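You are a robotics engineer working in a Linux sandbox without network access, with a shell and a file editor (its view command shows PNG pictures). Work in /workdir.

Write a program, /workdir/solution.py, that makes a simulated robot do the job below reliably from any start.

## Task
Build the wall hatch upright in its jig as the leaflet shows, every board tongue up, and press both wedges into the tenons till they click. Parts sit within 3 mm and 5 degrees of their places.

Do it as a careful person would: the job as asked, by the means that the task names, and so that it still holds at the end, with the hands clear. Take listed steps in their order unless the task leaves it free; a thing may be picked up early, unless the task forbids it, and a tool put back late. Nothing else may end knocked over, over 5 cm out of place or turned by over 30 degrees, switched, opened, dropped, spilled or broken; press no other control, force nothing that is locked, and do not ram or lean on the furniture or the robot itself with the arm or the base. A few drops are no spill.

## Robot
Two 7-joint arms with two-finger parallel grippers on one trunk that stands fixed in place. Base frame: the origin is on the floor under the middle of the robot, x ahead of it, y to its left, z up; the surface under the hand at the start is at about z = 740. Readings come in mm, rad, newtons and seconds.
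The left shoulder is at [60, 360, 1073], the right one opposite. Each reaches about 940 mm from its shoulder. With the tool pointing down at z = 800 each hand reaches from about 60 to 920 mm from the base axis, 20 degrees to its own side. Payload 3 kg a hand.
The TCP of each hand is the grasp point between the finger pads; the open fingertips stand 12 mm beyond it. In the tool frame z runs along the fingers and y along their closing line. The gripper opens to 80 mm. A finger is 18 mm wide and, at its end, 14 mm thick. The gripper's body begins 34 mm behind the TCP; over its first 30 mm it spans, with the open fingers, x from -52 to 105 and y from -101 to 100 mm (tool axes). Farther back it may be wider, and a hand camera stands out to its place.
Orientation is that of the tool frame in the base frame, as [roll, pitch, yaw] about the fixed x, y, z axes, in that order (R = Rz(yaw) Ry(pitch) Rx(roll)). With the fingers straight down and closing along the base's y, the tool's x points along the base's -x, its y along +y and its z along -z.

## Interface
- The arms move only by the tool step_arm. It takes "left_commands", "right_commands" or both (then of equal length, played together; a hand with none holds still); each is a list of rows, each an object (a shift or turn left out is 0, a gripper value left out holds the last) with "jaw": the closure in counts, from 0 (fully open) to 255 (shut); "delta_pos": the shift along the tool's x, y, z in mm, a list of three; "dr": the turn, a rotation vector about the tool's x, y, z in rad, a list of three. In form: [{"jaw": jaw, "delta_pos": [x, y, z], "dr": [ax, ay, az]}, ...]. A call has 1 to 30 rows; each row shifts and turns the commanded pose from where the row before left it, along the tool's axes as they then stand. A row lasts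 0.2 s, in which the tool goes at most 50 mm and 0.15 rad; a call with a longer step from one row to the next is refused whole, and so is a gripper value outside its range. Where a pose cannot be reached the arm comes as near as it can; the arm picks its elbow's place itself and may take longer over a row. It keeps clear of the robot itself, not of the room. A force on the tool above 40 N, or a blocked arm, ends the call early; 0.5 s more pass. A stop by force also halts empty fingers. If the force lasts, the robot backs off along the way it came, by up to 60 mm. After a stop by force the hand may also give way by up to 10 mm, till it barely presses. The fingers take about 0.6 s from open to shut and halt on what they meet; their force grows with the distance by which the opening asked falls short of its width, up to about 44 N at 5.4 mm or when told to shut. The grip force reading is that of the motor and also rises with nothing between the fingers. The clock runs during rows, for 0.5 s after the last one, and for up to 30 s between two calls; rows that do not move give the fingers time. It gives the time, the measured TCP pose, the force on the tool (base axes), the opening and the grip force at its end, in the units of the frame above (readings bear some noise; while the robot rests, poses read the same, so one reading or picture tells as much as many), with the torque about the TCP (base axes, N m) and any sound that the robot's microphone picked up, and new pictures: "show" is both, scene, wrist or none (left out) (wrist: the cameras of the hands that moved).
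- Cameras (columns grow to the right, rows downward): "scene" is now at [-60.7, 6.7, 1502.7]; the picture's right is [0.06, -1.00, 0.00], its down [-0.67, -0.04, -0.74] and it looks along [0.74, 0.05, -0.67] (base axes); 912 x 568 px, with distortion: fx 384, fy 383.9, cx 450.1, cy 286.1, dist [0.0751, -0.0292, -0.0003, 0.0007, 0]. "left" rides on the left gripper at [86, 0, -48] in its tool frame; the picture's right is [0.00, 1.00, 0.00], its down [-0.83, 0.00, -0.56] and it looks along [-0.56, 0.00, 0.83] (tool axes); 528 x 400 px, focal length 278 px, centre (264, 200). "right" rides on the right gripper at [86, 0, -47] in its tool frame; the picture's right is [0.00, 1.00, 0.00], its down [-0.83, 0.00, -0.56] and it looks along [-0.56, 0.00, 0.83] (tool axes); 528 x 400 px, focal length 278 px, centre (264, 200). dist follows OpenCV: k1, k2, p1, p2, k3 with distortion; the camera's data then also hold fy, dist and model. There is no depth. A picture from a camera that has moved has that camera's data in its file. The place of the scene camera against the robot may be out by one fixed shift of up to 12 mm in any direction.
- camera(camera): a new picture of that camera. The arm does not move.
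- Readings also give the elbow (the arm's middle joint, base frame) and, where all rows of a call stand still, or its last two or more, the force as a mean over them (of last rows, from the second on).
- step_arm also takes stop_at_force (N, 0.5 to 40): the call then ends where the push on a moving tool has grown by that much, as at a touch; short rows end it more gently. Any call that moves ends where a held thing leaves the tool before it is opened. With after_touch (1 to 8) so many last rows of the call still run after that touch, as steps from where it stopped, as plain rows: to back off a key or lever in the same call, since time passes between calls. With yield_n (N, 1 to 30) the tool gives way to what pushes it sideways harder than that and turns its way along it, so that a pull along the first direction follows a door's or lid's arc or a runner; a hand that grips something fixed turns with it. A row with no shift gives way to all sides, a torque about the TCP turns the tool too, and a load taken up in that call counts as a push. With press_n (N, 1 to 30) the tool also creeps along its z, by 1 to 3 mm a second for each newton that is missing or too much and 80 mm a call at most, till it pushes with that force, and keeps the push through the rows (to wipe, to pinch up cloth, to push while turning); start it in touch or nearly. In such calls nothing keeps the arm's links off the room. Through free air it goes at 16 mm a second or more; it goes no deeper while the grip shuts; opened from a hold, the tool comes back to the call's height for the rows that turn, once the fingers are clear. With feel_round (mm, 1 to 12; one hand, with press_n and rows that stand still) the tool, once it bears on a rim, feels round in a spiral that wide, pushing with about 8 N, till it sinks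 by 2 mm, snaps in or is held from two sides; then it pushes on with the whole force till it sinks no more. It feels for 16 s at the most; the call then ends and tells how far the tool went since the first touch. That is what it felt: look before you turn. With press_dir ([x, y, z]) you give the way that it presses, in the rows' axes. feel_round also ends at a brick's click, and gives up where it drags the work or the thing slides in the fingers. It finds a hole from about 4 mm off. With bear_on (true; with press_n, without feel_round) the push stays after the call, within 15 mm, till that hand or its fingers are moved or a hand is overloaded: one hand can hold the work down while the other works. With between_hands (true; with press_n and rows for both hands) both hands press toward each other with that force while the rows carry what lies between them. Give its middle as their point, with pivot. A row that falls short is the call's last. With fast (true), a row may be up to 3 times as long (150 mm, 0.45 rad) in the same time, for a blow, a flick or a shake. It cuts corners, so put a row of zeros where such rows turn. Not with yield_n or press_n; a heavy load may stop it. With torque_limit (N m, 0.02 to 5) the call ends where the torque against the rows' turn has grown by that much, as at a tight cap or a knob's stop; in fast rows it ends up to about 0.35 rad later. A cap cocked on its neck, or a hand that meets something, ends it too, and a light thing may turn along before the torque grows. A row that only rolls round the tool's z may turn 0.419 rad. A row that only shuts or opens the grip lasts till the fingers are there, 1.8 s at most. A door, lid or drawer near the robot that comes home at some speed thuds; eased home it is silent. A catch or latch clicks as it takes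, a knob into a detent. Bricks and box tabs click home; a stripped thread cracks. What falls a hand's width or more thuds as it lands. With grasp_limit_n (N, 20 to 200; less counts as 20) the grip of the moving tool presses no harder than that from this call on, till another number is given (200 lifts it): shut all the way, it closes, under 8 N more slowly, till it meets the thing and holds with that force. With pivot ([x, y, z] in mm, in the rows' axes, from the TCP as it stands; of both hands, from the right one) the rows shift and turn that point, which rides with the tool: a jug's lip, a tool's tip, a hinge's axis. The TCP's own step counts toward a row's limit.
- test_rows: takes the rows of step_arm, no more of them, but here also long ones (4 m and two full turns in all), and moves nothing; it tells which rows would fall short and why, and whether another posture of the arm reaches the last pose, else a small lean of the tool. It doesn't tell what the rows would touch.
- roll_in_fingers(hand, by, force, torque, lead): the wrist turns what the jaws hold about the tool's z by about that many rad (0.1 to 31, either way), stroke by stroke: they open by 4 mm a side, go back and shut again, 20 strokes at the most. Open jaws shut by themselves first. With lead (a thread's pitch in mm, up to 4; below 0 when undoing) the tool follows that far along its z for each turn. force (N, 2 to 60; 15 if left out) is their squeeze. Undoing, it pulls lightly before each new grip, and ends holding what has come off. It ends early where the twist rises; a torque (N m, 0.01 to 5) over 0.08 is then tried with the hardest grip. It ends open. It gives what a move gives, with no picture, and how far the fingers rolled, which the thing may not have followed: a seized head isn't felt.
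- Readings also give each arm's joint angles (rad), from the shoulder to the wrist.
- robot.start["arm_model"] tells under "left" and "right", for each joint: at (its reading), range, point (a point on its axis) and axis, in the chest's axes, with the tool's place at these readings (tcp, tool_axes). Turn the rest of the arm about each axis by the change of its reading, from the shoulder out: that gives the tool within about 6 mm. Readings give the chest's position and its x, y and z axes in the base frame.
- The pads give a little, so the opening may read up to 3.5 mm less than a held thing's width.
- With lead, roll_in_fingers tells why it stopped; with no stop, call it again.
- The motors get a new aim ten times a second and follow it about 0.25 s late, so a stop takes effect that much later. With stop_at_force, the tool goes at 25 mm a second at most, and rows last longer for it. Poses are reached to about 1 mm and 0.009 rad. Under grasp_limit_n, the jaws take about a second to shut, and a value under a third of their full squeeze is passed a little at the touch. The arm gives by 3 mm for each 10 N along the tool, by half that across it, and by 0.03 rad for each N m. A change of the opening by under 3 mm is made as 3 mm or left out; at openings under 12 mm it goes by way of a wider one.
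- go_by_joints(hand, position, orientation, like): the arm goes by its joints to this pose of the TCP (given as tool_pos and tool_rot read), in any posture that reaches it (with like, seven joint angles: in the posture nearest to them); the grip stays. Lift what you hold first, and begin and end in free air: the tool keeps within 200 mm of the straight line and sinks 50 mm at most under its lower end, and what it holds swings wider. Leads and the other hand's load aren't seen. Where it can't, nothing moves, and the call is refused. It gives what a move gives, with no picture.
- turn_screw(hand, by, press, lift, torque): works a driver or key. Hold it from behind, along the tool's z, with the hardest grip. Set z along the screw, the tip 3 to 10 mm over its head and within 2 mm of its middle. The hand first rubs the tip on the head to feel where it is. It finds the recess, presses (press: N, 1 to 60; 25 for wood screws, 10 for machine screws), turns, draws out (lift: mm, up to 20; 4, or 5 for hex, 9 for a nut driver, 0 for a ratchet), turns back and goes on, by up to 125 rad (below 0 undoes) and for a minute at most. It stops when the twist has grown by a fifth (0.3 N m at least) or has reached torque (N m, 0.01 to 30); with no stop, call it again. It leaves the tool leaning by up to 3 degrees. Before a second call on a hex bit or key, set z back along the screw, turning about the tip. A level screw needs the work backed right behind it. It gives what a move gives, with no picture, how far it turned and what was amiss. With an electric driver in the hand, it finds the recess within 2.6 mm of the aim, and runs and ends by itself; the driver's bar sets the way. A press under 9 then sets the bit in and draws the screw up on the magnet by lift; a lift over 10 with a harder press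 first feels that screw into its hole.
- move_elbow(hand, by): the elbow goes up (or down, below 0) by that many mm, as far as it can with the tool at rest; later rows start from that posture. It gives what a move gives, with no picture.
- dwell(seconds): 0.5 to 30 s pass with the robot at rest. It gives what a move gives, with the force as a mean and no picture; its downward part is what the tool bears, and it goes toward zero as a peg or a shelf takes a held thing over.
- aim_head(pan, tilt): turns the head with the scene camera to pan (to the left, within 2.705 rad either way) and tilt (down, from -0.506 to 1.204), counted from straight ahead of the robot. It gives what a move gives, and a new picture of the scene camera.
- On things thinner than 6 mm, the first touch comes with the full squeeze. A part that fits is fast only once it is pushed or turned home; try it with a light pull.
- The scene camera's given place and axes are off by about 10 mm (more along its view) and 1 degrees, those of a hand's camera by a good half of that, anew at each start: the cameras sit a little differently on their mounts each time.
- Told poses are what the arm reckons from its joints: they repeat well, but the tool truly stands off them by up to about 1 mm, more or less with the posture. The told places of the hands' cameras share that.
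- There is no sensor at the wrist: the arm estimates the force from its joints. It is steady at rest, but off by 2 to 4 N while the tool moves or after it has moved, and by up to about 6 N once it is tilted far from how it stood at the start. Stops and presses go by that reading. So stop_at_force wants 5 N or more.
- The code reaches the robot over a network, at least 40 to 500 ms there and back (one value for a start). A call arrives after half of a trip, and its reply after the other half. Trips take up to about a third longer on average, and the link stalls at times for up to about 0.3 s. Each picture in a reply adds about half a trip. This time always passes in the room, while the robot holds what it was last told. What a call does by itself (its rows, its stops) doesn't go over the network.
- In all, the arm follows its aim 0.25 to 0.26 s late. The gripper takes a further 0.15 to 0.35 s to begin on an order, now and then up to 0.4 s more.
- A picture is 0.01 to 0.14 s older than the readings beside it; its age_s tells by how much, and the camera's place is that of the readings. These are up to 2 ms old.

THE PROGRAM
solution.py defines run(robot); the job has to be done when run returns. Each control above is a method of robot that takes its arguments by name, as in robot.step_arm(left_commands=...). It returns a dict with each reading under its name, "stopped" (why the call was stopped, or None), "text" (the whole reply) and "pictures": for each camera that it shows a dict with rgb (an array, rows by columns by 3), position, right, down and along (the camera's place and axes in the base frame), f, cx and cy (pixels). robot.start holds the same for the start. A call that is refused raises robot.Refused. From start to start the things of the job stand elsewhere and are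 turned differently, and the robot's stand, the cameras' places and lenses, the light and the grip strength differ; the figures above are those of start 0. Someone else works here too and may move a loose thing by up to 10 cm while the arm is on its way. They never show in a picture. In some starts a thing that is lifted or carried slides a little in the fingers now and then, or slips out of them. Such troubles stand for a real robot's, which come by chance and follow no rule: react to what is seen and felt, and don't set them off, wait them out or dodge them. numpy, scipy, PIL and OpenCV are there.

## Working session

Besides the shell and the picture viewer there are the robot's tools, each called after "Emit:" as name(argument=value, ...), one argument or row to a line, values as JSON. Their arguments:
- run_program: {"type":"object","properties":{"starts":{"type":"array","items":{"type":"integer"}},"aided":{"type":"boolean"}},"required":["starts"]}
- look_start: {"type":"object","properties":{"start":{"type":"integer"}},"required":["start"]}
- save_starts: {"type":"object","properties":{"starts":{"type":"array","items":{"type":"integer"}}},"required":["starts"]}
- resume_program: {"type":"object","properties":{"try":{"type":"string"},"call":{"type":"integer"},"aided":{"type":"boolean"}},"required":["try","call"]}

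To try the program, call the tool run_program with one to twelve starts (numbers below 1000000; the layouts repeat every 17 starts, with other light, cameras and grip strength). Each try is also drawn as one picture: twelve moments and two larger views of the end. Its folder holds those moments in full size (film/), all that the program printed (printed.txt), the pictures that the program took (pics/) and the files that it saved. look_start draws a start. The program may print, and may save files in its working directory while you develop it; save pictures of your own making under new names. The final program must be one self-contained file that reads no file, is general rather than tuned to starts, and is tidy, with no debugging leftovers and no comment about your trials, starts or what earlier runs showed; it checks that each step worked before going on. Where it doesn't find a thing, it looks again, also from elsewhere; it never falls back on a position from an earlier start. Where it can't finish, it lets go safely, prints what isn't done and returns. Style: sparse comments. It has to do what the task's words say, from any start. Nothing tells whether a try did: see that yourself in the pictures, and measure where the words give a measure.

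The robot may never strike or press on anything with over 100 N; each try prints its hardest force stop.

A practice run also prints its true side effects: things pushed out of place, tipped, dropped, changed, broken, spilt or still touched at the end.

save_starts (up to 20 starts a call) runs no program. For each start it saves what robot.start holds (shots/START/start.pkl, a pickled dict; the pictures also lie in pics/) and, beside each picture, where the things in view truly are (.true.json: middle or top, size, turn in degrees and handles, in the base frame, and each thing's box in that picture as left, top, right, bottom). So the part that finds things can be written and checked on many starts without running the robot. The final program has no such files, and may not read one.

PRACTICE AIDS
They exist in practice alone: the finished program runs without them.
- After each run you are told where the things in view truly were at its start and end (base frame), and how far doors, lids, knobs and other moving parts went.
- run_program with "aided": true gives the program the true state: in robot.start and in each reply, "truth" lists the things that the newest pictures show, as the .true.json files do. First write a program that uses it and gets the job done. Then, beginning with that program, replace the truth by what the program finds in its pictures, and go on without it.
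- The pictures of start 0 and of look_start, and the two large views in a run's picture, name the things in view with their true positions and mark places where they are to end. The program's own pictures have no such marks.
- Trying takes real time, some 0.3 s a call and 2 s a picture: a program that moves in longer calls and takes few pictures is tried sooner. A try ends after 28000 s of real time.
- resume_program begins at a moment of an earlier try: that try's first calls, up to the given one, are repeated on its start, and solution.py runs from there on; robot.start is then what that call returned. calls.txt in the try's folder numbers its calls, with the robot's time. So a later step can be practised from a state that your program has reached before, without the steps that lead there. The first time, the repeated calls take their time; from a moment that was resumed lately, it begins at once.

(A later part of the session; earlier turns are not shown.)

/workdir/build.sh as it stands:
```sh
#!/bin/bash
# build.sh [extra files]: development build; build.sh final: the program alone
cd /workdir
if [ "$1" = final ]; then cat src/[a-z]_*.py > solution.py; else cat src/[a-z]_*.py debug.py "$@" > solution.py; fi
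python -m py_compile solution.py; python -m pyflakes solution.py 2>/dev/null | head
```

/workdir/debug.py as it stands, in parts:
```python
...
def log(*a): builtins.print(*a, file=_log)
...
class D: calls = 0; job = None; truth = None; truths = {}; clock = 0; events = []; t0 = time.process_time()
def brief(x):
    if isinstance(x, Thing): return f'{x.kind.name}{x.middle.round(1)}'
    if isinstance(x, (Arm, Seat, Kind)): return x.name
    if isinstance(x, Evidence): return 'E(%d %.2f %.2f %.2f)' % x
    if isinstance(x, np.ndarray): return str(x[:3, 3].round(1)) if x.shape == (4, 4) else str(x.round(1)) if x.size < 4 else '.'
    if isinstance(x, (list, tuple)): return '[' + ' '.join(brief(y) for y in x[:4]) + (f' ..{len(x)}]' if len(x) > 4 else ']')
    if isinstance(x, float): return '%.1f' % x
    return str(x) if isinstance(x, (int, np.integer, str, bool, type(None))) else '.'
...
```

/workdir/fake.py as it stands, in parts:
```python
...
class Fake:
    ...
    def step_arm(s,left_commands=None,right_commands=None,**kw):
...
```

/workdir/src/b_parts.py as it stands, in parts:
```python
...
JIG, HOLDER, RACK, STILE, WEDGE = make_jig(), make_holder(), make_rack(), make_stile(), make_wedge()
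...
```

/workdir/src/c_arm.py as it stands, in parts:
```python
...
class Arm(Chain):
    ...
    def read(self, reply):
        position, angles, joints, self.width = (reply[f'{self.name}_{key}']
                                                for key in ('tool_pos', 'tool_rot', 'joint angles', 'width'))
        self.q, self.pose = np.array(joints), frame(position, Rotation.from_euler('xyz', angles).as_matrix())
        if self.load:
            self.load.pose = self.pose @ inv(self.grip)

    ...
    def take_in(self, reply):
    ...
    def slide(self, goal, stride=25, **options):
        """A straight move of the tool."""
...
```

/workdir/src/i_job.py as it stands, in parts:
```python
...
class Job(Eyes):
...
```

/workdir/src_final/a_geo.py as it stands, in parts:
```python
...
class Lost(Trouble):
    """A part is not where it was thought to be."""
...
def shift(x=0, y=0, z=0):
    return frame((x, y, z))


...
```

```bash
cd /workdir; cat src/c_arm.py; sed -n 1,110p src/f_plan.py
```

```text
# ---------------------------------------------------------------- arms

REST = np.array([0.2, 0.5, 0.0, 1.7, 0.0, 1.0, -0.8])
STIFF = np.array([0.5, 1.0, 0.7, 0.3, 0.25, 0.3, 0.05])
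STRETCHED = 0.52


class Chain:
    """Kinematics and rough shape of one arm."""

    def __init__(self, start, name):
        model = start['arm_model'][name]
        chest = frame(start['chest position'], np.transpose(start['chest axes']))
        self.side = 1 if name == 'left' else -1
        self.zero = np.array(model['at'])
        self.low, self.high = np.transpose(model['range']).copy()
        self.low[3] = STRETCHED
        self.points = p = carry(chest, np.array(model['point']))
        self.axes = a = unit(np.array(model['axis']) @ chest[:3, :3].T)
        self.tool = chest @ aimed(model['tcp'], model['tool_axes'][2], model['tool_axes'][1])
        self.screws = np.zeros((7, 4, 4))
        self.screws[:, :3, :3] = np.cross(np.eye(3), a[:, None])
        self.screws[:, :3, 3] = np.cross(p, a)
        elbow_axis, wrist_axis = (v * np.sign(v @ Y) * -self.side for v in (a[3], a[5]))
        forearm = aimed(p[5], a[4] * np.sign(a[4] @ (p[5] - p[3])), wrist_axis)
        wrist = aimed(p[5], self.tool[:3, 2], wrist_axis)
        out = np.sign(wrist[:3, 0] @ (p[6] - p[5]))
        self.links = np.array([aimed(p[1], p[3] - p[1], elbow_axis) @ box(75, 110, (0, 390)),
                               forearm @ box(62, 62, (-400, -150)), forearm @ box(55, (-50, 125), (-190, 48)),
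                               wrist @ box(sorted([-48 * out, 132 * out]), (-44, 50), (-82, 51))])
        self.link_joints = [2, 4, 4, 5]
        self.stock = np.clip(RANDOM.normal(REST, [0.6, 0.45, 0.5, 0.6, 1.6, 0.6, 1.8], (40000, 7)), self.low, self.high)
        self.stock_keys = self.key(self.reach(self.stock))

    @staticmethod
    def key(T):
        return np.concatenate([T[:, :3, 3] / 250, T[:, :3, 0] * 0.7, T[:, :3, 2] * 1.3], 1).astype(np.float32)

    def frames(self, q):
        angle = (q - self.zero)[..., None, None]
        steps = np.eye(4) + np.sin(angle) * self.screws + (1 - np.cos(angle)) * (self.screws @ self.screws)
        for i in range(1, 7):
            steps[..., i, :, :] = steps[..., i - 1, :, :] @ steps[..., i, :, :]
        return steps

    def reach(self, q):
        return self.frames(q)[..., 6, :, :] @ self.tool

    def boxes(self, q, on_tool, tool=None):
        frames = self.frames(q)
        tool = frames[..., 6, :, :] @ self.tool if tool is None else tool
        return np.concatenate([tool[..., None, :, :] @ on_tool, frames[..., self.link_joints, :, :] @ self.links], -3)

    def strain(self, q):
        room = np.minimum(q - self.low, self.high - q)
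        return ((q - REST) ** 2 @ STIFF) * 0.3 + (np.maximum(0.35 - room, 0) ** 2).sum(-1) * 12

    def solve(self, goals, q, rounds, ease=0.0):
        """Least-motion inverse kinematics, as the arm does it; with ease it also relaxes the posture."""
        for i in range(rounds + 1):
            frames = self.frames(q)
            tool = frames[:, 6] @ self.tool
            error = np.concatenate([goals[:, :3, 3] - tool[:, :3, 3],
                                    300 * rotation_vector(goals[:, :3, :3] @ tool[:, :3, :3].swapaxes(1, 2))], 1)
            if i == rounds:
                return q, norm(error, axis=1) < 0.5
            axes = (frames[..., :3, :3] @ self.axes[..., None])[..., 0]
            arms = tool[:, None, :3, 3] - (frames[..., :3, :3] @ self.points[..., None])[..., 0] - frames[..., :3, 3]
            J = np.concatenate([np.cross(axes, arms), 300 * axes], 2)
            wish = (REST - q) * STIFF + 3 * (np.maximum(self.low + 0.35 - q, 0) - np.maximum(q + 0.35 - self.high, 0))
            wish = wish * (ease if i < rounds - 5 else 0)
            rest = error[..., None] - J.swapaxes(1, 2) @ wish[..., None]
            step = wish + (J @ np.linalg.solve(J.swapaxes(1, 2) @ J + 10 * np.eye(6), rest))[..., 0]
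            q = np.clip(q + step / np.maximum(1, abs(step).max(1, keepdims=True) / 0.4), self.low, self.high)

    def postures(self, goals, seeds=4):
        """A few relaxed postures for each tool pose: (n, seeds, 7), and which of them reach it."""
        nearness = 2 * self.key(goals) @ self.stock_keys.T - (self.stock_keys ** 2).sum(1)
        q = self.stock[np.argpartition(-nearness, seeds, axis=1)[:, :seeds]].reshape(-1, 7)
        q, good = self.solve(np.repeat(goals, seeds, 0), q, 22, ease=0.25)
        return q.reshape(-1, seeds, 7), good.reshape(-1, seeds)

    def spare_reach(self, T):
        shoulder, elbow, wrist = self.points[[1, 3, 5]]
        length = norm(elbow - shoulder) + norm(wrist - elbow)
        at_tool, seen = carry(inv(self.tool), wrist), (inv(T) @ np.append(shoulder, 1))[..., :3]
        return length - np.hypot(norm(seen[..., :2], axis=-1) - norm(at_tool[:2]), seen[..., 2] - at_tool[2])


class Arm(Chain):
    """One arm's state and its plain moves."""

    def __init__(self, robot, name):
        super().__init__(robot.start, name)
        self.robot, self.name = robot, name
        self.load = self.grip = self.other = None
        self.read(robot.start)
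        self.aim, self.heard, self.goes = self.pose, '', 0
        self.picture, self.bench_tint = robot.start['pictures'][name], 0.0
        self.mount = inv(self.pose) @ told_pose(self.picture)

    def read(self, reply):
        position, angles, joints, self.width = (reply[f'{self.name}_{key}']
                                                for key in ('tool_pos', 'tool_rot', 'joint angles', 'width'))
        self.q, self.pose = np.array(joints), frame(position, Rotation.from_euler('xyz', angles).as_matrix())
        if self.load:
            self.load.pose = self.pose @ inv(self.grip)

    def hold(self, thing, grip):
        self.load, self.grip, self.goes = thing, grip, 0

    @property
    def on_tool(self):
        hand = hand_boxes(self.width)
        return np.concatenate([hand, inv(self.grip) @ self.load.kind.hull]) if self.load else hand

    @property
    def body(self):
        return self.boxes(self.q, hand_boxes(self.width), self.pose)

    def view_from(self, tool, opening):
        """What the camera would have before it at a tool pose."""
        blockers = np.concatenate([tool @ hand_boxes(opening)[:2 * len(FINGER)], self.other.body])
        return View(self.picture, tool @ self.mount, blockers, self.bench_tint)

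    def shoot(self):
        reply = self.robot.camera(camera=self.name)
        self.picture, self.heard = reply['pictures'][self.name], self.heard + str(reply.get('heard', ''))
        return self.view_from(self.pose, self.width)

    def take_in(self, reply):
        self.heard += str(reply.get('heard', ''))
        for arm in (self, self.other):
            arm.read(reply)
        for arm in (self, self.other):
            if arm.load and arm.width < 2:
                lost, arm.load = arm.load, None
                raise Lost(lost)
        return reply

    def call(self, control, aim, **arguments):
        """Makes a move; tells whether it went all the way."""
        reply = control(**arguments)
        arrived = not reply['stopped'] and not any('out of reach' in key for key in reply)
        self.read(reply)
        self.aim = aim if arrived else self.pose
        self.take_in(reply)
        if 'left the tool' in str(reply['stopped']):
            self.take_in(self.robot.dwell(seconds=0.6))
        return arrived

    def step(self, aim, rows, **options):
        return self.call(self.robot.step_arm, aim, **{f'{self.name}_commands': rows}, **options)

    def slide(self, goal, stride=25, **options):
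        """A straight move of the tool."""
        start = self.aim
        way, spin = (goal - start)[:3, 3], rotation_vector(start[:3, :3].T @ goal[:3, :3])
        n = min(29, int(1 + max(norm(way) / stride, norm(spin) / 0.1)))
        axes = start[:3, :3] @ Rotation.from_rotvec(np.arange(n)[:, None] * spin / n).as_matrix()
        rows = [{'delta_pos': (way @ a / n).tolist(), 'dr': (spin / n).tolist()} for a in axes]
        return self.step(goal, rows + [{}], **options)

    def lower(self, height, force, stride=25):
        """Lowers the tool to a height or a touch; gives what is left of the way."""
        if self.aim[2, 3] > height:
            self.slide(shift(0, 0, height - self.aim[2, 3]) @ self.aim, stride, stop_at_force=force)
        return self.pose[2, 3] - height

    def bear_down(self, way, force, **options):
        """A level move under a steady push down."""
        self.slide(frame(way) @ self.aim, 6, press_n=force, press_dir=(-self.aim[2, :3]).tolist(), **options)
        self.aim = self.pose

    def feel_in(self):
        self.step(self.aim, [{}] * 3, press_n=10, feel_round=3, press_dir=(-self.aim[2, :3]).tolist())
        self.aim = self.pose

    def jaws(self, opening):
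        self.step(self.aim, [{'jaw': round(255 * (1 - min(opening, 80) / 80))}])

    def by_joints(self, q, pose):
        """Goes to a nearby posture by the joints or, where the robot refuses that, by short straight moves."""
        try:
            return self.call(self.robot.go_by_joints, pose, hand=self.name, position=pose[:3, 3].tolist(),
                             orientation=roll_pitch_yaw(pose), like=q.tolist())
        except self.robot.Refused:
            return all(self.slide(stop) for stop in [*self.reach(np.linspace(self.q, q, 7)[1:-1]), pose])

    def swing(self, q, pose):
        """The same, but it returns by the way it came if it is stopped."""
        start = self.q, self.pose
        if not self.by_joints(q, pose):
            self.by_joints(*start)
            raise Trouble(f'the {self.name} arm was stopped on its way')


def told_pose(picture):
    return aimed(picture['position'], picture['along'], picture['down'])

# ---------------------------------------------------------------- planning

HOVER, SLACK, SPARE_REACH, HANDOVER_COST = 55, 9, 45, 4.0
TILTS = (0, 7, 11, 15, -12, 22, -24, 33)


def line(A, B, spacing=16):
    """Poses from just after A to B, which differ by a shift."""
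    n = int(1 + norm(B[:3, 3] - A[:3, 3]) / spacing)
    return [A + (B - A) * (i + 1) / n for i in range(n)]


def swept(boxes, distance):
    """The tool's boxes, stretched over a move back along its axis."""
    half = abs(boxes[..., :3, :3]).sum(-1) + Z * distance / 2
    result = np.zeros_like(boxes)
    result[..., [0, 1, 2], [0, 1, 2]], result[..., 3] = half, boxes[..., 3] - np.append(Z * distance / 2, 0)
    return result


def hands_for(widths):
    shapes = {w: hand_boxes(w + SLACK) for w in set(widths)}
    return np.array([shapes[w] for w in widths])


def tilted(tools, degrees):
    """Tool poses tipped out of the closing plane, so that the wrist comes nearer to the robot."""
    axes = unit(np.cross(tools[..., :3, 1], Z))
    axes *= np.where(axes[..., 1:2] > 0, -1, 1)
    result = tools.copy()
    result[..., :3, :3] = Rotation.from_rotvec(axes * degrees, degrees=True).as_matrix() @ tools[..., :3, :3]
    return result


def way_out(tools, rise):
    """Where the open hand goes from a placed part: up, or back if it came from the side."""
    result = tools.copy()
    result[..., :3, 3] += np.where(tools[..., 2, 2, None] < -0.6, Z * rise, -45 * tools[..., :3, 2])
    return result


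def top_spots(part, points):
    """Where verticals through some points within a part come out on top."""
    return points + Z * (depth_in(points[:, None] + np.arange(300)[:, None] * Z, part.boxes) > 0).sum(1)[:, None]


def dragged(part, share, way):
    """The poses of a part that is drawn along by a point, at a share of its length from the middle."""
    held, steps = part.middle + share * part.span, np.linspace(0, 1, 2 + int(norm(way) / 8))
    start = np.arctan2(np.cross(way, share * part.span) @ Z, way @ part.span * share) if share else 0
    swings = 2 * np.arctan(np.tan(start / 2) * np.exp(-steps * norm(way) / norm(part.span))) - start
    moves = np.tile(np.eye(4), (len(steps), 1, 1))
    moves[:, :3, :3] = Rotation.from_rotvec(np.outer(swings, Z)).as_matrix()
    moves[:, :3, 3] = held + np.outer(steps, way)
    return moves @ frame(-held) @ part.pose


class Seat:
    """A place in the hatch. The part goes from a staging point to above its place, then down by depth."""

    def __init__(self, name, kind, place, depth, supports, staging=(0, 0, 14), falls=(0,)):
        self.name, self.kind, self.place, self.depth, self.supports = name, kind, place, depth, supports
        self.staging, self.falls, self.checks = np.array(staging), falls, 0

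    def path(self, flip, fall):
        goal = self.place() @ flip
        above = shift(0, 0, self.depth + 4) @ goal
        staging = shift(*self.staging) @ above
        return np.array([staging] + line(staging, above) + line(above, shift(0, 0, fall) @ goal))

    def home(self, part):
        return min((self.place() @ flip for flip in self.kind.flips), key=lambda pose: norm(pose - part.pose))

    def heights(self, part):
        """How far the part's marks stand above their places."""
        return (carry(part.pose, self.kind.marks) - carry(self.home(part), self.kind.marks))[:, 2]

    def holds(self, part):
        """Whether the part is in the seat, if only part way down."""
        heights = self.heights(part)
        gap = gap_between(part, shift(0, 0, heights.mean()) @ self.place())
        return gap < 8 + min(np.ptp(heights) / 2, 10) and -8 < heights.min() and heights.max() < self.depth - 2


class Planner:
    """Finds grips, postures and free ways among the things on the bench."""

    def __init__(self, robot):
        self.arms = left, right = Arm(robot, 'left'), Arm(robot, 'right')
        left.other, right.other = right, left
        self.things, self.placed, self.setbacks = [], {}, 0
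        self.table, self.front, self.sides = 740.0, 600.0, (-400, 400)
        self.unexplored, self.unseen = [box((REACH, 1400), 900, (self.table, self.table + 280))], [self.clutter]

    @property
    def bench(self):
        return box((-400, 1400), 900, (0, self.table))

    @property
    def clutter(self):
        """The room that things may take which lie on the bench unseen."""
        return box((self.front - 40, 1400), 900, (0, self.table + 60))

    def missing(self):
        return PARTS - collections.Counter(t.kind for t in self.things)

    def loose(self, *kinds):
        taken = [*self.placed.values(), *(arm.load for arm in self.arms)]
        return [t for t in self.things if t.kind in (kinds or PARTS) and t not in taken]
```

Emit:
save_starts(
  starts=[113],
)

```text
shots/113: start.pkl, pics/000_scene.true.json, pics/000_right.true.json, pics/000_left.true.json
```

```bash
cd /workdir; sed -n 935,1010p runs/039_start113/log.txt | cut -c1-220
```

```text
      564 shot right
    2 views grooved rail[ 785.9   -1.2 1041.4] E(353 0.59 0.62 1.00)
  in hand change [-0.3 -0.5  0.5  0.3 -0.  -0. ] grooved rail[ 785.9   -1.2 1041.4] 0.2s
   truth grooved rail [785.0, 0.0, 1042.0] 90.0 1
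      565 1011.2 l step [785.1, 26.2, 1046.5] w 25.1 [-2.5, 1.4, 2.9] [ 0.38  0.81 -0.03  0.98  0.37  1.22  1.82] 
= 565 lower left 1043.7 16 -> 2.8
= 565 enter left top rail 1046.7 0 -> True
      566 1012.8 l step [785.0, 26.1, 1046.4] w 37.1 [-2.2, 1.5, -0.3] [ 0.38  0.81 -0.03  0.98  0.37  1.22  1.82] 
      567 1014.0 l step [784.7, 26.6, 1084.9] w 37.1 [-1.1, 1.2, -3.2] [ 0.37  0.82 -0.03  0.87  0.36  1.32  1.85] 
> 567 confirm top rail grooved rail[ 785.2   -1.  1019.9] right
> 567 locate_seated grooved rail[ 785.2   -1.  1019.9] [stile[785.1 111.2 894.6] stile[ 784.9 -113.2  894.3]] right 1
      568 shot right
    1 views grooved rail[ 785.9   -1.3 1019.5] E(242 0.65 0.56 1.00)
PLACED top rail [-0.5  0.3 -0.4 -0.3 -0.5  0.3] cpu 232
= 568 plan_pick [wedge[660.2  25.3 763.8] wedge[660.3 -25.  764. ]] [left wedge right wedge] 1.0 -> [wedge[660.3 -25.  764. ] right 3 0 ..5]
> 568 grasp wedge[660.3 -25.  764. ] right 3 0 . 9
      569 1016.9 l go_b [708.0, 269.9, 1117.0] w 37.1 [-0.1, 0.2, -2.1] [ 0.17  0.26 -0.07  1.63  0.15  1.18  0.87] 
      570 1019.0 l go_b [502.2, 430.3, 1070.3] w 37.1 [1.0, -0.8, -1.5] [-0.03 -0.3  -0.12  2.4  -0.04  1.04 -0.12] 
      571 1020.5 r go_b [660.0, -47.6, 1035.2] w 79.9 [-0.6, -0.1, -0.6] [ 0.27  0.27  0.19  1.92  0.33  0.61 -0.98] 
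      572 1021.7 r go_b [629.6, -32.0, 881.1] w 79.9 [-1.7, -0.6, -0.5] [ 0.35  0.56  0.15  1.81  0.13  0.77 -0.95] 
      573 1022.7 r go_b [659.8, -24.7, 839.9] w 79.9 [-1.7, 0.2, -0.5] [ 0.34  0.69  0.17  1.72  0.05  0.67 -1.13] 
      574 1024.1 r step [659.9, -25.0, 839.4] w 22.0 [-1.8, -0.1, -1.0] [ 0.34  0.69  0.17  1.72  0.05  0.67 -1.13] 
> 574 check_pick right wedge[660.3 -25.  764. ]
      575 shot right
    1 views wedge[660.4 -25.2 764.1] E(30 0.65 0.64 1.00)
      576 1025.2 r step [660.7, -25.2, 839.5] w 22.0 [-2.6, -0.1, -1.3] [ 0.33  0.69  0.17  1.72  0.05  0.66 -1.15] 
      577 1028.1 r step [660.8, -25.2, 784.6] w 22.0 [-0.9, 0.1, 0.2] [ 0.34  0.8   0.17  1.69  0.04  0.58 -1.16] 
      578 1029.3 r step [660.9, -25.2, 784.6] w 12.5 [-0.4, 0.2, 1.1] [ 0.33  0.81  0.17  1.68  0.04  0.59 -1.16] 
      579 1031.0 r step [660.2, -24.9, 839.1] w 12.5 [-2.8, 0.8, -1.4] [ 0.32  0.7   0.18  1.71  0.04  0.67 -1.15] 
> 579 measure right [] {}
      580 shot right
    1 views wedge[660.1 -25.5 819.5] E(60 0.79 0.74 1.00)
  in hand change [ 0.3 -0.  -0.8 -0.2 -0.2  0. ] wedge[660.1 -25.5 819.5] 0.0s
   truth tenon wedge [660.0, -25.0, 819.0] -90.0 1
> 580 insert right right wedge . [0. 0. 0.] 6
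      581 1033.7 r go_b [618.9, 102.5, 876.4] w 12.5 [-1.0, -0.4, 0.4] [ 0.44  0.87  0.36  1.29 -0.32  1.14 -0.83] 
      582 1035.4 r go_b [647.3, 65.5, 1096.6] w 12.5 [-4.1, 0.9, -1.7] [ 0.36  0.51  0.22  1.37  0.34  1.19 -1.15] 
      583 1037.6 r go_b [784.7, -115.2, 1093.6] w 12.5 [-2.2, 0.2, -0.2] [ 0.24  0.75  0.08  0.93  0.11  1.42 -1.29] 
> 583 measure right [[stile[ 784.7 -112.9  894.7] grooved rail[ 785.    -0.9 1020.2]] 0.8] {}
      584 shot right
      585 1042.3 l go_b [595.3, 197.7, 1068.9] w 37.1 [-0.2, 1.4, -4.3] [ 0.33 -0.    0.16  2.19 -0.96  1.03 -0.2 ] 
      586 1044.2 l go_b [703.2, 98.7, 1070.1] w 37.1 [0.3, 2.5, -2.8] [ 0.59  0.32 -0.01  1.95 -1.81  1.06 -0.25] 
      587 1046.1 l go_b [718.9, -91.2, 1026.3] w 37.1 [2.5, 3.6, -6.6] [ 0.75  0.65 -0.08  1.72 -2.66  1.09 -0.3 ] 
      588 1048.0 l step [719.1, -90.9, 1026.3] w 79.9 [2.6, 3.8, -6.3] [ 0.75  0.65 -0.08  1.72 -2.66  1.09 -0.3 ] 
      589 shot left
    2 views wedge[ 785.2 -114.9 1074.7] E(103 0.73 0.74 1.00)
  in hand change [-0.8 -0.8 -0.3 -0.2 -0.5  0.3] wedge[ 785.2 -114.9 1074.7] 2.9s
   truth tenon wedge [784.0, -115.0, 1074.0] -90.0 1
      590 1050.1 r step [784.0, -116.7, 1093.5] w 12.5 [-3.3, 0.3, -1.5] [ 0.24  0.74  0.08  0.93  0.1   1.42 -1.29] 
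      591 1051.4 r step [784.2, -116.7, 1079.9] w 12.5 [-0.8, -0.8, 0.0] [ 0.24  0.74  0.08  0.98  0.1   1.38 -1.29] 
      592 1052.8 r step [783.9, -117.1, 1075.5] w 12.5 [0.1, -0.2, 0.3] [ 0.24  0.73  0.08  1.    0.1   1.36 -1.29] {'stopped in row 2 (right hand)': "the force on the tool changed by as much as was asked; the commanded 
= 592 lower right 1063.5 9 -> 12.0
      593 1063.2 r step [787.6, -118.2, 1056.9] w 12.5 [-2.2, 0.1, 2.4] [ 0.23  0.74  0.09  1.03  0.1   1.31 -1.3 ] {'the right tool went since the first touch': [3.9, -1.2, -18.6], 'stopped in row 3 (right hand)': 'it s
= 593 lower right 1063.5 9 -> -6.6
> 593 measure right [[stile[ 785.1 -112.4  894.8] grooved rail[ 785.5   -0.5 1020.1]]] {'stay': True}
      594 shot right
      595 shot left
    2 views wedge[ 787.8 -118.4 1038. ] E(26 nan nan 1.00)
  in hand change [ 0.7  0.7 -0.4 -0.   0.   0.1] wedge[ 787.8 -118.4 1038. ] 0.2s
   truth tenon wedge [788.0, -118.0, 1037.0] -90.0 1
= 595 lower right 1061.5 16 -> -4.6
= 595 enter right right wedge 1055.5 6 -> True
      596 1064.7 r step [787.5, -118.5, 1056.3] w 24.5 [-1.9, -1.0, 0.5] [ 0.23  0.74  0.09  1.04  0.1   1.31 -1.3 ] 
      597 1065.7 r step [787.6, -118.7, 1078.9] w 24.5 [-1.4, 0.8, 0.6] [ 0.23  0.74  0.09  0.97  0.1   1.37 -1.29] 
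> 597 confirm right wedge wedge[ 786.9 -116.5 1036.3] left
DROP 597 blind right wedge
!! 597 confirm Lost lost track of a wedge
> 597 search [left wedge right wedge]
> 597 look_round [ 786.9 -116.5  746.2] 330
      598 1071.5 r go_b [765.9, -213.8, 1046.5] w 24.5 [-0.6, 0.6, -1.7] [ 0.14  0.63  0.07  1.21  0.02  1.36 -1.15] 
      599 1073.4 r go_b [661.3, -343.3, 1089.5] w 24.5 [-1.7, 1.1, -1.7] [ 0.1   0.16 -0.07  1.81  0.    1.19 -0.65] 
      600 1075.2 r go_b [502.0, -430.2, 1070.3] w 24.5 [-0.3, -0.1, -0.6] [-0.01 -0.3  -0.14  2.4  -0.05  1.04 -0.12] 
      601 1077.4 l go_b [653.5, -99.2, 971.2] w 79.9 [1.1, 2.2, -3.7] [ 0.59  0.54  0.12  1.74 -1.64  0.53 -1.18] 
      602 shot left
      603 1079.9 l go_b [624.2, -249.9, 901.6] w 79.9 [1.6, 3.3, -2.2] [ 0.96  1.02  0.01  1.12 -1.32  0.99 -2.38] 
      604 shot left
```

```bash
cd /workdir; ./mkresume.py 039_start113 568
cat > torture4.py <<'E'

# ======== forced wedge troubles
MODES = list("@@")
class T: done = set(); seat = None; mode = {}; drop = False; dropped = False
def mode_of(seat):
    if seat.kind is not WEDGE: return '-'
    if seat.name not in T.mode: T.mode[seat.name] = MODES[len(T.mode)]
    return T.mode[seat.name] if seat.name not in T.done else '-'
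def drop(arm, seat):
    T.done.add(seat.name); r = arm.robot.robot
    r.step_arm(**{arm.name + '_commands': [{'jaw': round(255 * (1 - (arm.width + 7) / 80))}, {}, {}]})
    reply = r.step_arm(**{arm.name + '_commands': [{'jaw': 255}]})
    log('DROP', D.calls, brief(arm.load)); D.events.append(f'{D.calls}:DROP {seat.name}'); arm.read(reply); arm.aim = arm.pose
    arm.take_in(reply)
_enter2 = Job.enter
def enter2(self, arm, seat, bottom, fall):
    T.seat = seat; m = mode_of(seat)
    if m == 'B': drop(arm, seat)
    if m == 'C': arm.slide(shift(-25, 0, 8) @ arm.aim); drop(arm, seat)
    if m == 'E': arm.slide(shift(0, 0, 12) @ arm.aim); drop(arm, seat)
    return _enter2(self, arm, seat, bottom, fall)
Job.enter = enter2
_ls2 = Job.locate_seated
def ls2(self, part, supports, observer, looks):
    if T.seat and mode_of(T.seat) in 'AD':
        if mode_of(T.seat) == 'D': T.seat.checks = 5
        T.done.add(T.seat.name); log('DROP', D.calls, 'blind', T.seat.name); D.events.append(f'{D.calls}:BLIND {T.seat.name}'); raise Lost(part)
    return _ls2(self, part, supports, observer, looks)
Job.locate_seated = ls2
def SABOTAGE(spy, name, k):
    if D.calls > 1150: raise RuntimeError('call cap')
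E
sed 's/@@/AB/' torture4.py > t4x.py; ./build.sh resume.py t4x.py
```

```text
resume at ['576', '1014.1', 's', 'camera']
```

Emit:
resume_program(
  try="039_start113",
  call=576,
  aided=true,
)

```text
start 113: the program ran to its end; ended at 1179 s after 91 calls; force stops 0; side effects: none; picture: runs/041_start113/film.png
truly, at the start (base frame, mm): tongued rail middle [748.0, 196.0, 760.0], turned -1.0 degrees; grooved rail middle [740.0, 424.0, 757.0], turned -4.0 degrees; grooved stile middle [760.0, 269.0, 753.0], turned -94.0 degrees; grooved stile middle [740.0, 342.0, 753.0], turned -87.0 degrees; pale hatch board middle [645.0, -305.0, 769.0], turned -90.0 degrees; pale hatch board middle [695.0, -305.0, 769.0], turned -90.0 degrees; pale hatch board middle [795.0, -305.0, 769.0], turned -90.0 degrees; pale hatch board middle [845.0, -305.0, 769.0], turned -90.0 degrees; slotted hatch board middle [745.0, -305.0, 769.0], turned -90.0 degrees; pale hatch board middle [895.0, -305.0, 769.0], turned -90.0 degrees; tenon wedge middle [660.0, 25.0, 765.0], turned -90.0 degrees; tenon wedge middle [660.0, -25.0, 765.0], turned -90.0 degrees
truly, at the end (base frame, mm): tongued rail middle [785.0, -1.0, 772.0], turned -90.0 degrees; grooved rail middle [785.0, 0.0, 1020.0], turned 90.0 degrees; grooved stile middle [785.0, -112.0, 896.0], turned 90.0 degrees; grooved stile middle [785.0, 112.0, 896.0], turned -90.0 degrees; pale hatch board middle [785.0, -1.0, 843.0], turned 90.0 degrees; pale hatch board middle [785.0, -1.0, 807.0], turned 90.0 degrees; pale hatch board middle [785.0, -1.0, 879.0], turned 90.0 degrees; pale hatch board middle [785.0, -1.0, 915.0], turned -90.0 degrees; slotted hatch board middle [785.0, -1.0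, 951.0], turned 90.0 degrees; pale hatch board middle [785.0, -1.0, 987.0], turned -90.0 degrees; tenon wedge middle [785.0, -116.0, 1036.0], turned -90.0 degrees; tenon wedge middle [785.0, 116.0, 1036.0], turned -90.0 degrees
The hatch is built and both wedges have clicked.
calls 657 clock 1179.4 cpu 39 642:DROP right wedge; 643:insert:lost wedge
```

```bash
cd /workdir; grep -v "go_b\|shot" runs/041_start113/log.txt | cut -c1-200; sed 's/@@/CD/' torture4.py > t4x.py; ./build.sh resume.py t4x.py
```

```text
      569 1011.2 r dwel [719.9, -75.1, 1128.6] w 79.9 [-4.9, -0.6, -1.4] [ 0.26  0.25  0.13  1.78  0.5   0.6  -0.86] 
> 569 confirm top rail grooved rail[ 785.2   -1.  1019.9] right
> 569 locate_seated grooved rail[ 785.2   -1.  1019.9] [stile[785.1 111.2 894.6] stile[ 784.9 -113.2  894.3]] right 1
    1 views grooved rail[ 785.7   -1.2 1018.6] E(187 0.65 0.57 1.00)
PLACED top rail [-0.6  0.2 -1.3 -0.2  0.2  0.4] cpu 1
= 570 plan_pick [wedge[660.2  25.3 763.8] wedge[660.3 -25.  764. ]] [left wedge right wedge] 1.0 -> None
= 570 plan_nudge [wedge[660.2  25.3 763.8] wedge[660.3 -25.  764. ]] [left wedge right wedge] -> None
> 570 search [left wedge right wedge]
> 570 look_round [660.2  25.3 746.2] 330
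      574 1033.0 l step [610.4, -25.1, 998.4] w 79.9 [-1.0, -0.1, 0.2] [0.47 0.47 0.13 1.6  0.12 1.12 1.23] 
    6 views wedge[660.4 -25.3 764.2] E(72 0.60 0.56 0.90)
    6 views wedge[ 785.2  115.1 1036.2] E(0 nan nan nan)
    6 views wedge[ 784.7 -116.9 1036.2] E(0 nan nan nan)
    6 views wedge[660.6  25.  764.2] E(75 0.66 0.62 0.93)
  FOUND wedge[660.6  25.  764.2] span [-0. -0.  1.] up [0. 0. 1.] ('tenon wedge', [660.0, 25.0, 765.0], -90.0, 0)
= 593 plan_pick [wedge[660.4 -25.3 764.2] wedge[660.6  25.  764.2]] [left wedge right wedge] 1.0 -> [wedge[660.4 -25.3 764.2] left 2 0 ..5]
> 593 grasp wedge[660.4 -25.3 764.2] left 2 0 . 9
      598 1071.9 l step [659.9, -25.2, 839.7] w 22.3 [-0.6, 2.0, -3.0] [ 0.41  0.74  0.16  1.63  0.08  0.65 -1.11] 
> 598 check_pick left wedge[660.4 -25.3 764.2]
    1 views wedge[660.8 -24.8 764.2] E(39 0.69 0.78 1.00)
      600 1073.0 l step [660.0, -24.2, 839.8] w 22.3 [-0.7, 2.4, -1.9] [ 0.41  0.74  0.16  1.63  0.09  0.66 -1.11] 
      601 1076.0 l step [660.1, -24.3, 784.8] w 22.3 [-1.3, 1.5, -1.8] [ 0.41  0.86  0.16  1.59  0.08  0.59 -1.12] 
      602 1077.0 l step [660.1, -24.3, 784.8] w 12.6 [-1.3, 1.8, -1.5] [ 0.41  0.85  0.16  1.59  0.08  0.59 -1.12] 
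      603 1078.7 l step [659.9, -25.1, 839.3] w 12.6 [0.4, 0.7, -0.6] [ 0.4   0.75  0.17  1.62  0.08  0.67 -1.11] 
> 603 measure left [] {}
    1 views wedge[660.  -25.1 819.3] E(66 0.84 0.82 1.00)
  in hand change [ 0.1 -0.1 -0.4  0.1  0.7 -0. ] wedge[660.  -25.1 819.3] 0.1s
   truth tenon wedge [659.0, -26.0, 819.0] -90.0 0
> 604 insert left left wedge . [0. 0. 0.] 0
> 607 measure left [[stile[785.2 111.1 894.7] grooved rail[ 785.    -0.9 1020.2]] 0.8] {}
    2 views wedge[ 785.4  114.1 1071.3] E(114 0.83 0.79 1.00)
  in hand change [-0.8 -0.   1.7  0.1  0.3  0.1] wedge[ 785.4  114.1 1071.3] 2.5s
   truth tenon wedge [785.0, 114.0, 1070.0] -90.0 1
      613 1093.3 l step [785.6, 116.1, 1095.4] w 12.5 [-0.8, 0.2, -3.7] [ 0.22  0.76  0.12  0.91  0.1   1.43 -1.29] 
      614 1094.7 l step [785.5, 116.0, 1081.9] w 12.5 [-0.5, 0.6, -0.9] [ 0.21  0.75  0.12  0.96  0.1   1.39 -1.29] 
      615 1096.1 l step [785.6, 115.7, 1066.0] w 12.5 [-0.3, -0.7, -2.9] [ 0.21  0.74  0.12  1.01  0.11  1.34 -1.3 ] 
= 615 lower left 1065.7 9 -> 0.3
      616 1097.3 l step [785.5, 115.8, 1059.6] w 12.5 [-2.3, 1.3, 6.3] [ 0.21  0.73  0.12  1.04  0.11  1.31 -1.3 ] 
= 616 lower left 1054.7 16 -> 4.9
      617 1100.0 l step [785.8, 116.0, 1058.3] w 12.5 [-1.1, 1.1, 19.4] [ 0.21  0.73  0.12  1.06  0.11  1.29 -1.31] {'heard': 'snap'}
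= 617 lower left 1045.7 30 1 -> 12.6
= 617 enter left left wedge 1057.7 0 -> True
      618 1102.2 l step [785.8, 116.1, 1058.3] w 24.4 [0.3, 0.9, 0.0] [ 0.21  0.72  0.12  1.06  0.11  1.29 -1.31] 
      619 1103.3 l step [785.6, 116.2, 1081.6] w 24.4 [0.5, -0.5, -1.1] [ 0.21  0.74  0.12  0.98  0.11  1.37 -1.29] 
> 619 confirm left wedge wedge[ 785.2  115.2 1036.2] right
PLACED left wedge [0. 0. 0. 0. 0. 0.] cpu 25
= 619 plan_pick [wedge[660.6  25.  764.2]] [right wedge] 1.0 -> [wedge[660.6  25.  764.2] right 3 0 ..5]
> 619 grasp wedge[660.6  25.  764.2] right 3 0 . 9
      623 1110.5 r step [660.1, 24.8, 840.1] w 22.0 [0.0, 1.2, 0.6] [ 0.39  0.76  0.19  1.61  0.03  0.69 -1.07] 
> 623 check_pick right wedge[660.6  25.  764.2]
    1 views wedge[660.2  25.1 764.3] E(35 0.73 0.80 1.00)
      625 1111.7 r step [660.2, 24.7, 840.0] w 22.0 [-0.3, 0.2, 0.0] [ 0.39  0.76  0.19  1.6   0.04  0.71 -1.08] 
      626 1114.6 r step [660.3, 24.7, 785.3] w 22.0 [-1.5, 1.2, -0.1] [ 0.39  0.87  0.18  1.57  0.02  0.63 -1.08] 
      627 1115.8 r step [660.3, 24.7, 785.4] w 12.5 [-1.4, 1.2, -0.2] [ 0.39  0.87  0.18  1.57  0.02  0.63 -1.08] 
      628 1117.6 r step [659.9, 24.9, 839.7] w 12.5 [-1.2, 0.9, 0.2] [ 0.38  0.76  0.2   1.6   0.03  0.71 -1.07] 
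> 628 measure right [] {}
    1 views wedge[659.8  24.2 819.8] E(67 0.85 0.84 1.00)
  in hand change [ 0.5 -0.  -0.6 -0.1  0.1  0. ] wedge[659.8  24.2 819.8] 0.1s
   truth tenon wedge [660.0, 25.0, 820.0] -90.0 1
> 629 insert right right wedge . [0. 0. 0.] 6
> 634 measure right [[stile[ 784.7 -112.9  894.7] grooved rail[ 785.    -0.9 1020.2]] 0.8] {}
      639 1142.2 l step [716.7, -123.1, 1018.9] w 79.9 [2.2, 3.1, -5.2] [ 0.92  0.9  -0.13  1.41 -2.14  1.39 -0.65] 
    2 views wedge[ 785.  -116.5 1074.5] E(102 0.71 0.71 1.00)
  in hand change [-0.5 -0.3 -0.3 -0.4 -0.1 -0.1] wedge[ 785.  -116.5 1074.5] 2.8s
   truth tenon wedge [785.0, -116.0, 1074.0] -90.0 1
      641 1143.5 r step [784.7, -116.3, 1094.2] w 12.5 [-0.4, 0.7, -1.0] [ 0.24  0.74  0.08  0.94  0.11  1.41 -1.29] 
      642 1144.8 r step [784.6, -116.3, 1078.9] w 12.5 [-0.8, -0.8, -0.1] [ 0.24  0.73  0.08  0.99  0.11  1.36 -1.29] 
DROP 642 wedge[ 785.  -116.6 1059.3]
      643 1148.5 r step [784.7, -116.2, 1080.2] w 0.0 [-0.7, -0.1, 0.2] [ 0.24  0.73  0.08  0.99  0.11  1.37 -1.29] 
!! 643 insert Lost lost track of a wedge
> 643 confirm right wedge wedge[ 785.  -116.2 1036.3] right
> 643 locate_seated wedge[ 785.  -116.2 1036.3] [stile[ 785.  -112.3  894.8] grooved rail[ 785.4   -0.2 1020.2]] right 1
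    1 views wedge[ 785.1 -116.4 1037.2] E(41 0.57 0.81 1.00)
> 644 locate_seated wedge[ 785.1 -116.4 1037.2] [stile[ 784.9 -112.4  894.8] grooved rail[ 785.2   -0.4 1020.1]] right 2
      647 1153.2 r step [726.3, -191.8, 1225.1] w 79.9 [-1.1, 0.1, -2.2] [ 0.23  0.5   0.02  0.97 -0.    1.67 -0.7 ] 
    2 views wedge[ 785.  -116.6 1037.3] E(60 0.61 0.81 1.00)
> 648 press_home wedge[ 785.  -116.6 1037.3] [0. 0. 0.] 1.0
      649 1155.9 r step [726.3, -191.8, 1225.2] w 0.0 [-1.0, 0.0, -2.2] [ 0.23  0.5   0.02  0.97 -0.    1.67 -0.7 ] 
      651 1164.5 r step [786.1, -115.4, 1067.8] w 0.0 [-1.6, -0.5, 11.3] [ 0.26  0.65  0.07  1.17  0.07  1.17 -0.68] {'heard': 'snap'}
= 651 lower right 1056.9 30 2 -> 10.9
      652 1166.6 r step [786.9, -114.6, 1125.5] w 0.0 [-0.5, -0.2, -0.6] [ 0.26  0.68  0.07  0.98  0.06  1.35 -0.66] 
PLACED right wedge [ 0.2 -0.1  1.   0.3  0.1  0.2] cpu 35
The hatch is built and both wedges have clicked.
> 652 let_go 
calls 657 clock 1179.4 cpu 39 642:DROP right wedge; 643:insert:lost wedge
```

Emit:
resume_program(
  try="039_start113",
  call=576,
  aided=true,
)

```text
start 113: the program crashed; ended at 2008 s after 585 calls; force stops 0; side effects: none; picture: runs/042_start113/film.png
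truly, at the start (base frame, mm): tongued rail middle [748.0, 196.0, 760.0], turned -1.0 degrees; grooved rail middle [740.0, 424.0, 757.0], turned -4.0 degrees; grooved stile middle [760.0, 269.0, 753.0], turned -94.0 degrees; grooved stile middle [740.0, 342.0, 753.0], turned -87.0 degrees; pale hatch board middle [645.0, -305.0, 769.0], turned -90.0 degrees; pale hatch board middle [695.0, -305.0, 769.0], turned -90.0 degrees; pale hatch board middle [795.0, -305.0, 769.0], turned -90.0 degrees; pale hatch board middle [845.0, -305.0, 769.0], turned -90.0 degrees; slotted hatch board middle [745.0, -305.0, 769.0], turned -90.0 degrees; pale hatch board middle [895.0, -305.0, 769.0], turned -90.0 degrees; tenon wedge middle [660.0, 25.0, 765.0], turned -90.0 degrees; tenon wedge middle [660.0, -25.0, 765.0], turned -90.0 degrees
truly, at the end (base frame, mm): tongued rail middle [785.0, -1.0, 772.0], turned -90.0 degrees; grooved rail middle [785.0, 0.0, 1020.0], turned 90.0 degrees; grooved stile middle [785.0, -113.0, 897.0], turned 90.0 degrees; grooved stile middle [785.0, 111.0, 897.0], turned -90.0 degrees; pale hatch board middle [785.0, -1.0, 843.0], turned 90.0 degrees; pale hatch board middle [785.0, -1.0, 807.0], turned 90.0 degrees; pale hatch board middle [785.0, -1.0, 879.0], turned 90.0 degrees; pale hatch board middle [785.0, -1.0, 915.0], turned -90.0 degrees; slotted hatch board middle [785.0, -1.0, 951.0], turned 90.0 degrees; pale hatch board middle [785.0, -1.0, 987.0], turned -90.0 degrees; tenon wedge middle [785.0, 115.0, 1036.0], turned -90.0 degrees; tenon wedge middle [784.0, -117.0, 1037.0], turned 90.0 degrees; wedge pack middle [1155.0, -580.0, 760.0], turned -99.0 degrees; leaflet middle [1100.0, 310.0, 873.0], turned -81.0 degrees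; wedge pack middle [1230.0, -596.0, 760.0], turned -86.0 degrees
calls 1151 clock 2007.4 cpu 202 614:DROP left wedge; 615:insert:lost wedge; 626:locate_seated:lost wedge; 630:locate_seated:lost wedge; 647:push; 680:grasp:lost wedge; 701:push; 784:BLIND right wedge; 784:confirm:lost wedge; 1151:look_round:call cap
Traceback (most recent call last):
  File "solution.py", line 2182, in run
    try: _run(Spy(robot))
         ~~~~^^^^^^^^^^^^
  File "solution.py", line 2067, in run
    job.fill(step)
    ~~~~~~~~^^^^^^
  File "solution.py", line 2044, in fill
    self.advance(seats)
    ~~~~~~~~~~~~^^^^^^^
  File "solution.py", line 2006, in advance
    self.search(seats)
    ~~~~~~~~~~~^^^^^^^
  File "solution.py", line 2152, in search
    def search(self, seats): D.truths = {}; return _search(self, seats)
                                                   ~~~~~~~^^^^^^^^^^^^^
  File "solution.py", line 2100, in g
    try: r = f(*a, **k)
             ~^^^^^^^^^
  File "solution.py", line 1634, in search
    views = self.look_round(spot, distance)
  File "solution.py", line 2100, in g
    try: r = f(*a, **k)
             ~^^^^^^^^^
  File "solution.py", line 1607, in look_round
    if self.post(arm, options):
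       ~~~~~~~~~^^^^^^^^^^^^^^
  File "solution.py", line 1471, in post
    self.travel(arm, q, tool)
    ~~~~~~~~~~~^^^^^^^^^^^^^^
  File "solution.py", line 1439, in travel
    arm.swing(stop, arm.reach(stop))
    ~~~~~~~~~^^^^^^^^^^^^^^^^^^^^^^^
  File "solution.py", line 534, in swing
    if not self.by_joints(q, pose):
           ~~~~~~~~~~~~~~^^^^^^^^^
  File "solution.py", line 526, in by_joints
    return self.call(self.robot.go_by_joints, pose, hand=self.name, position=pose[:3, 3].tolist(),
           ~~~~~~~~~^^^^^^^^^^^^^^^^^^^^^^^^^^^^^^^^^^^^^^^^^^^^^^^^^^^^^^^^^^^^^^^^^^^^^^^^^^^^^^
  File "solution.py", line 484, in call
    reply = control(**arguments)
  File "solution.py", line 2158, in f
    SABOTAGE(s, name, k)
    ~~~~~~~~^^^^^^^^^^^^
  File "solution.py", line 2231, in SABOTAGE
    if D.calls > 1150: raise RuntimeError('call cap')
                       ^^^^^^^^^^^^^^^^^^^^^^^^^^^^^^
RuntimeError: call cap
```

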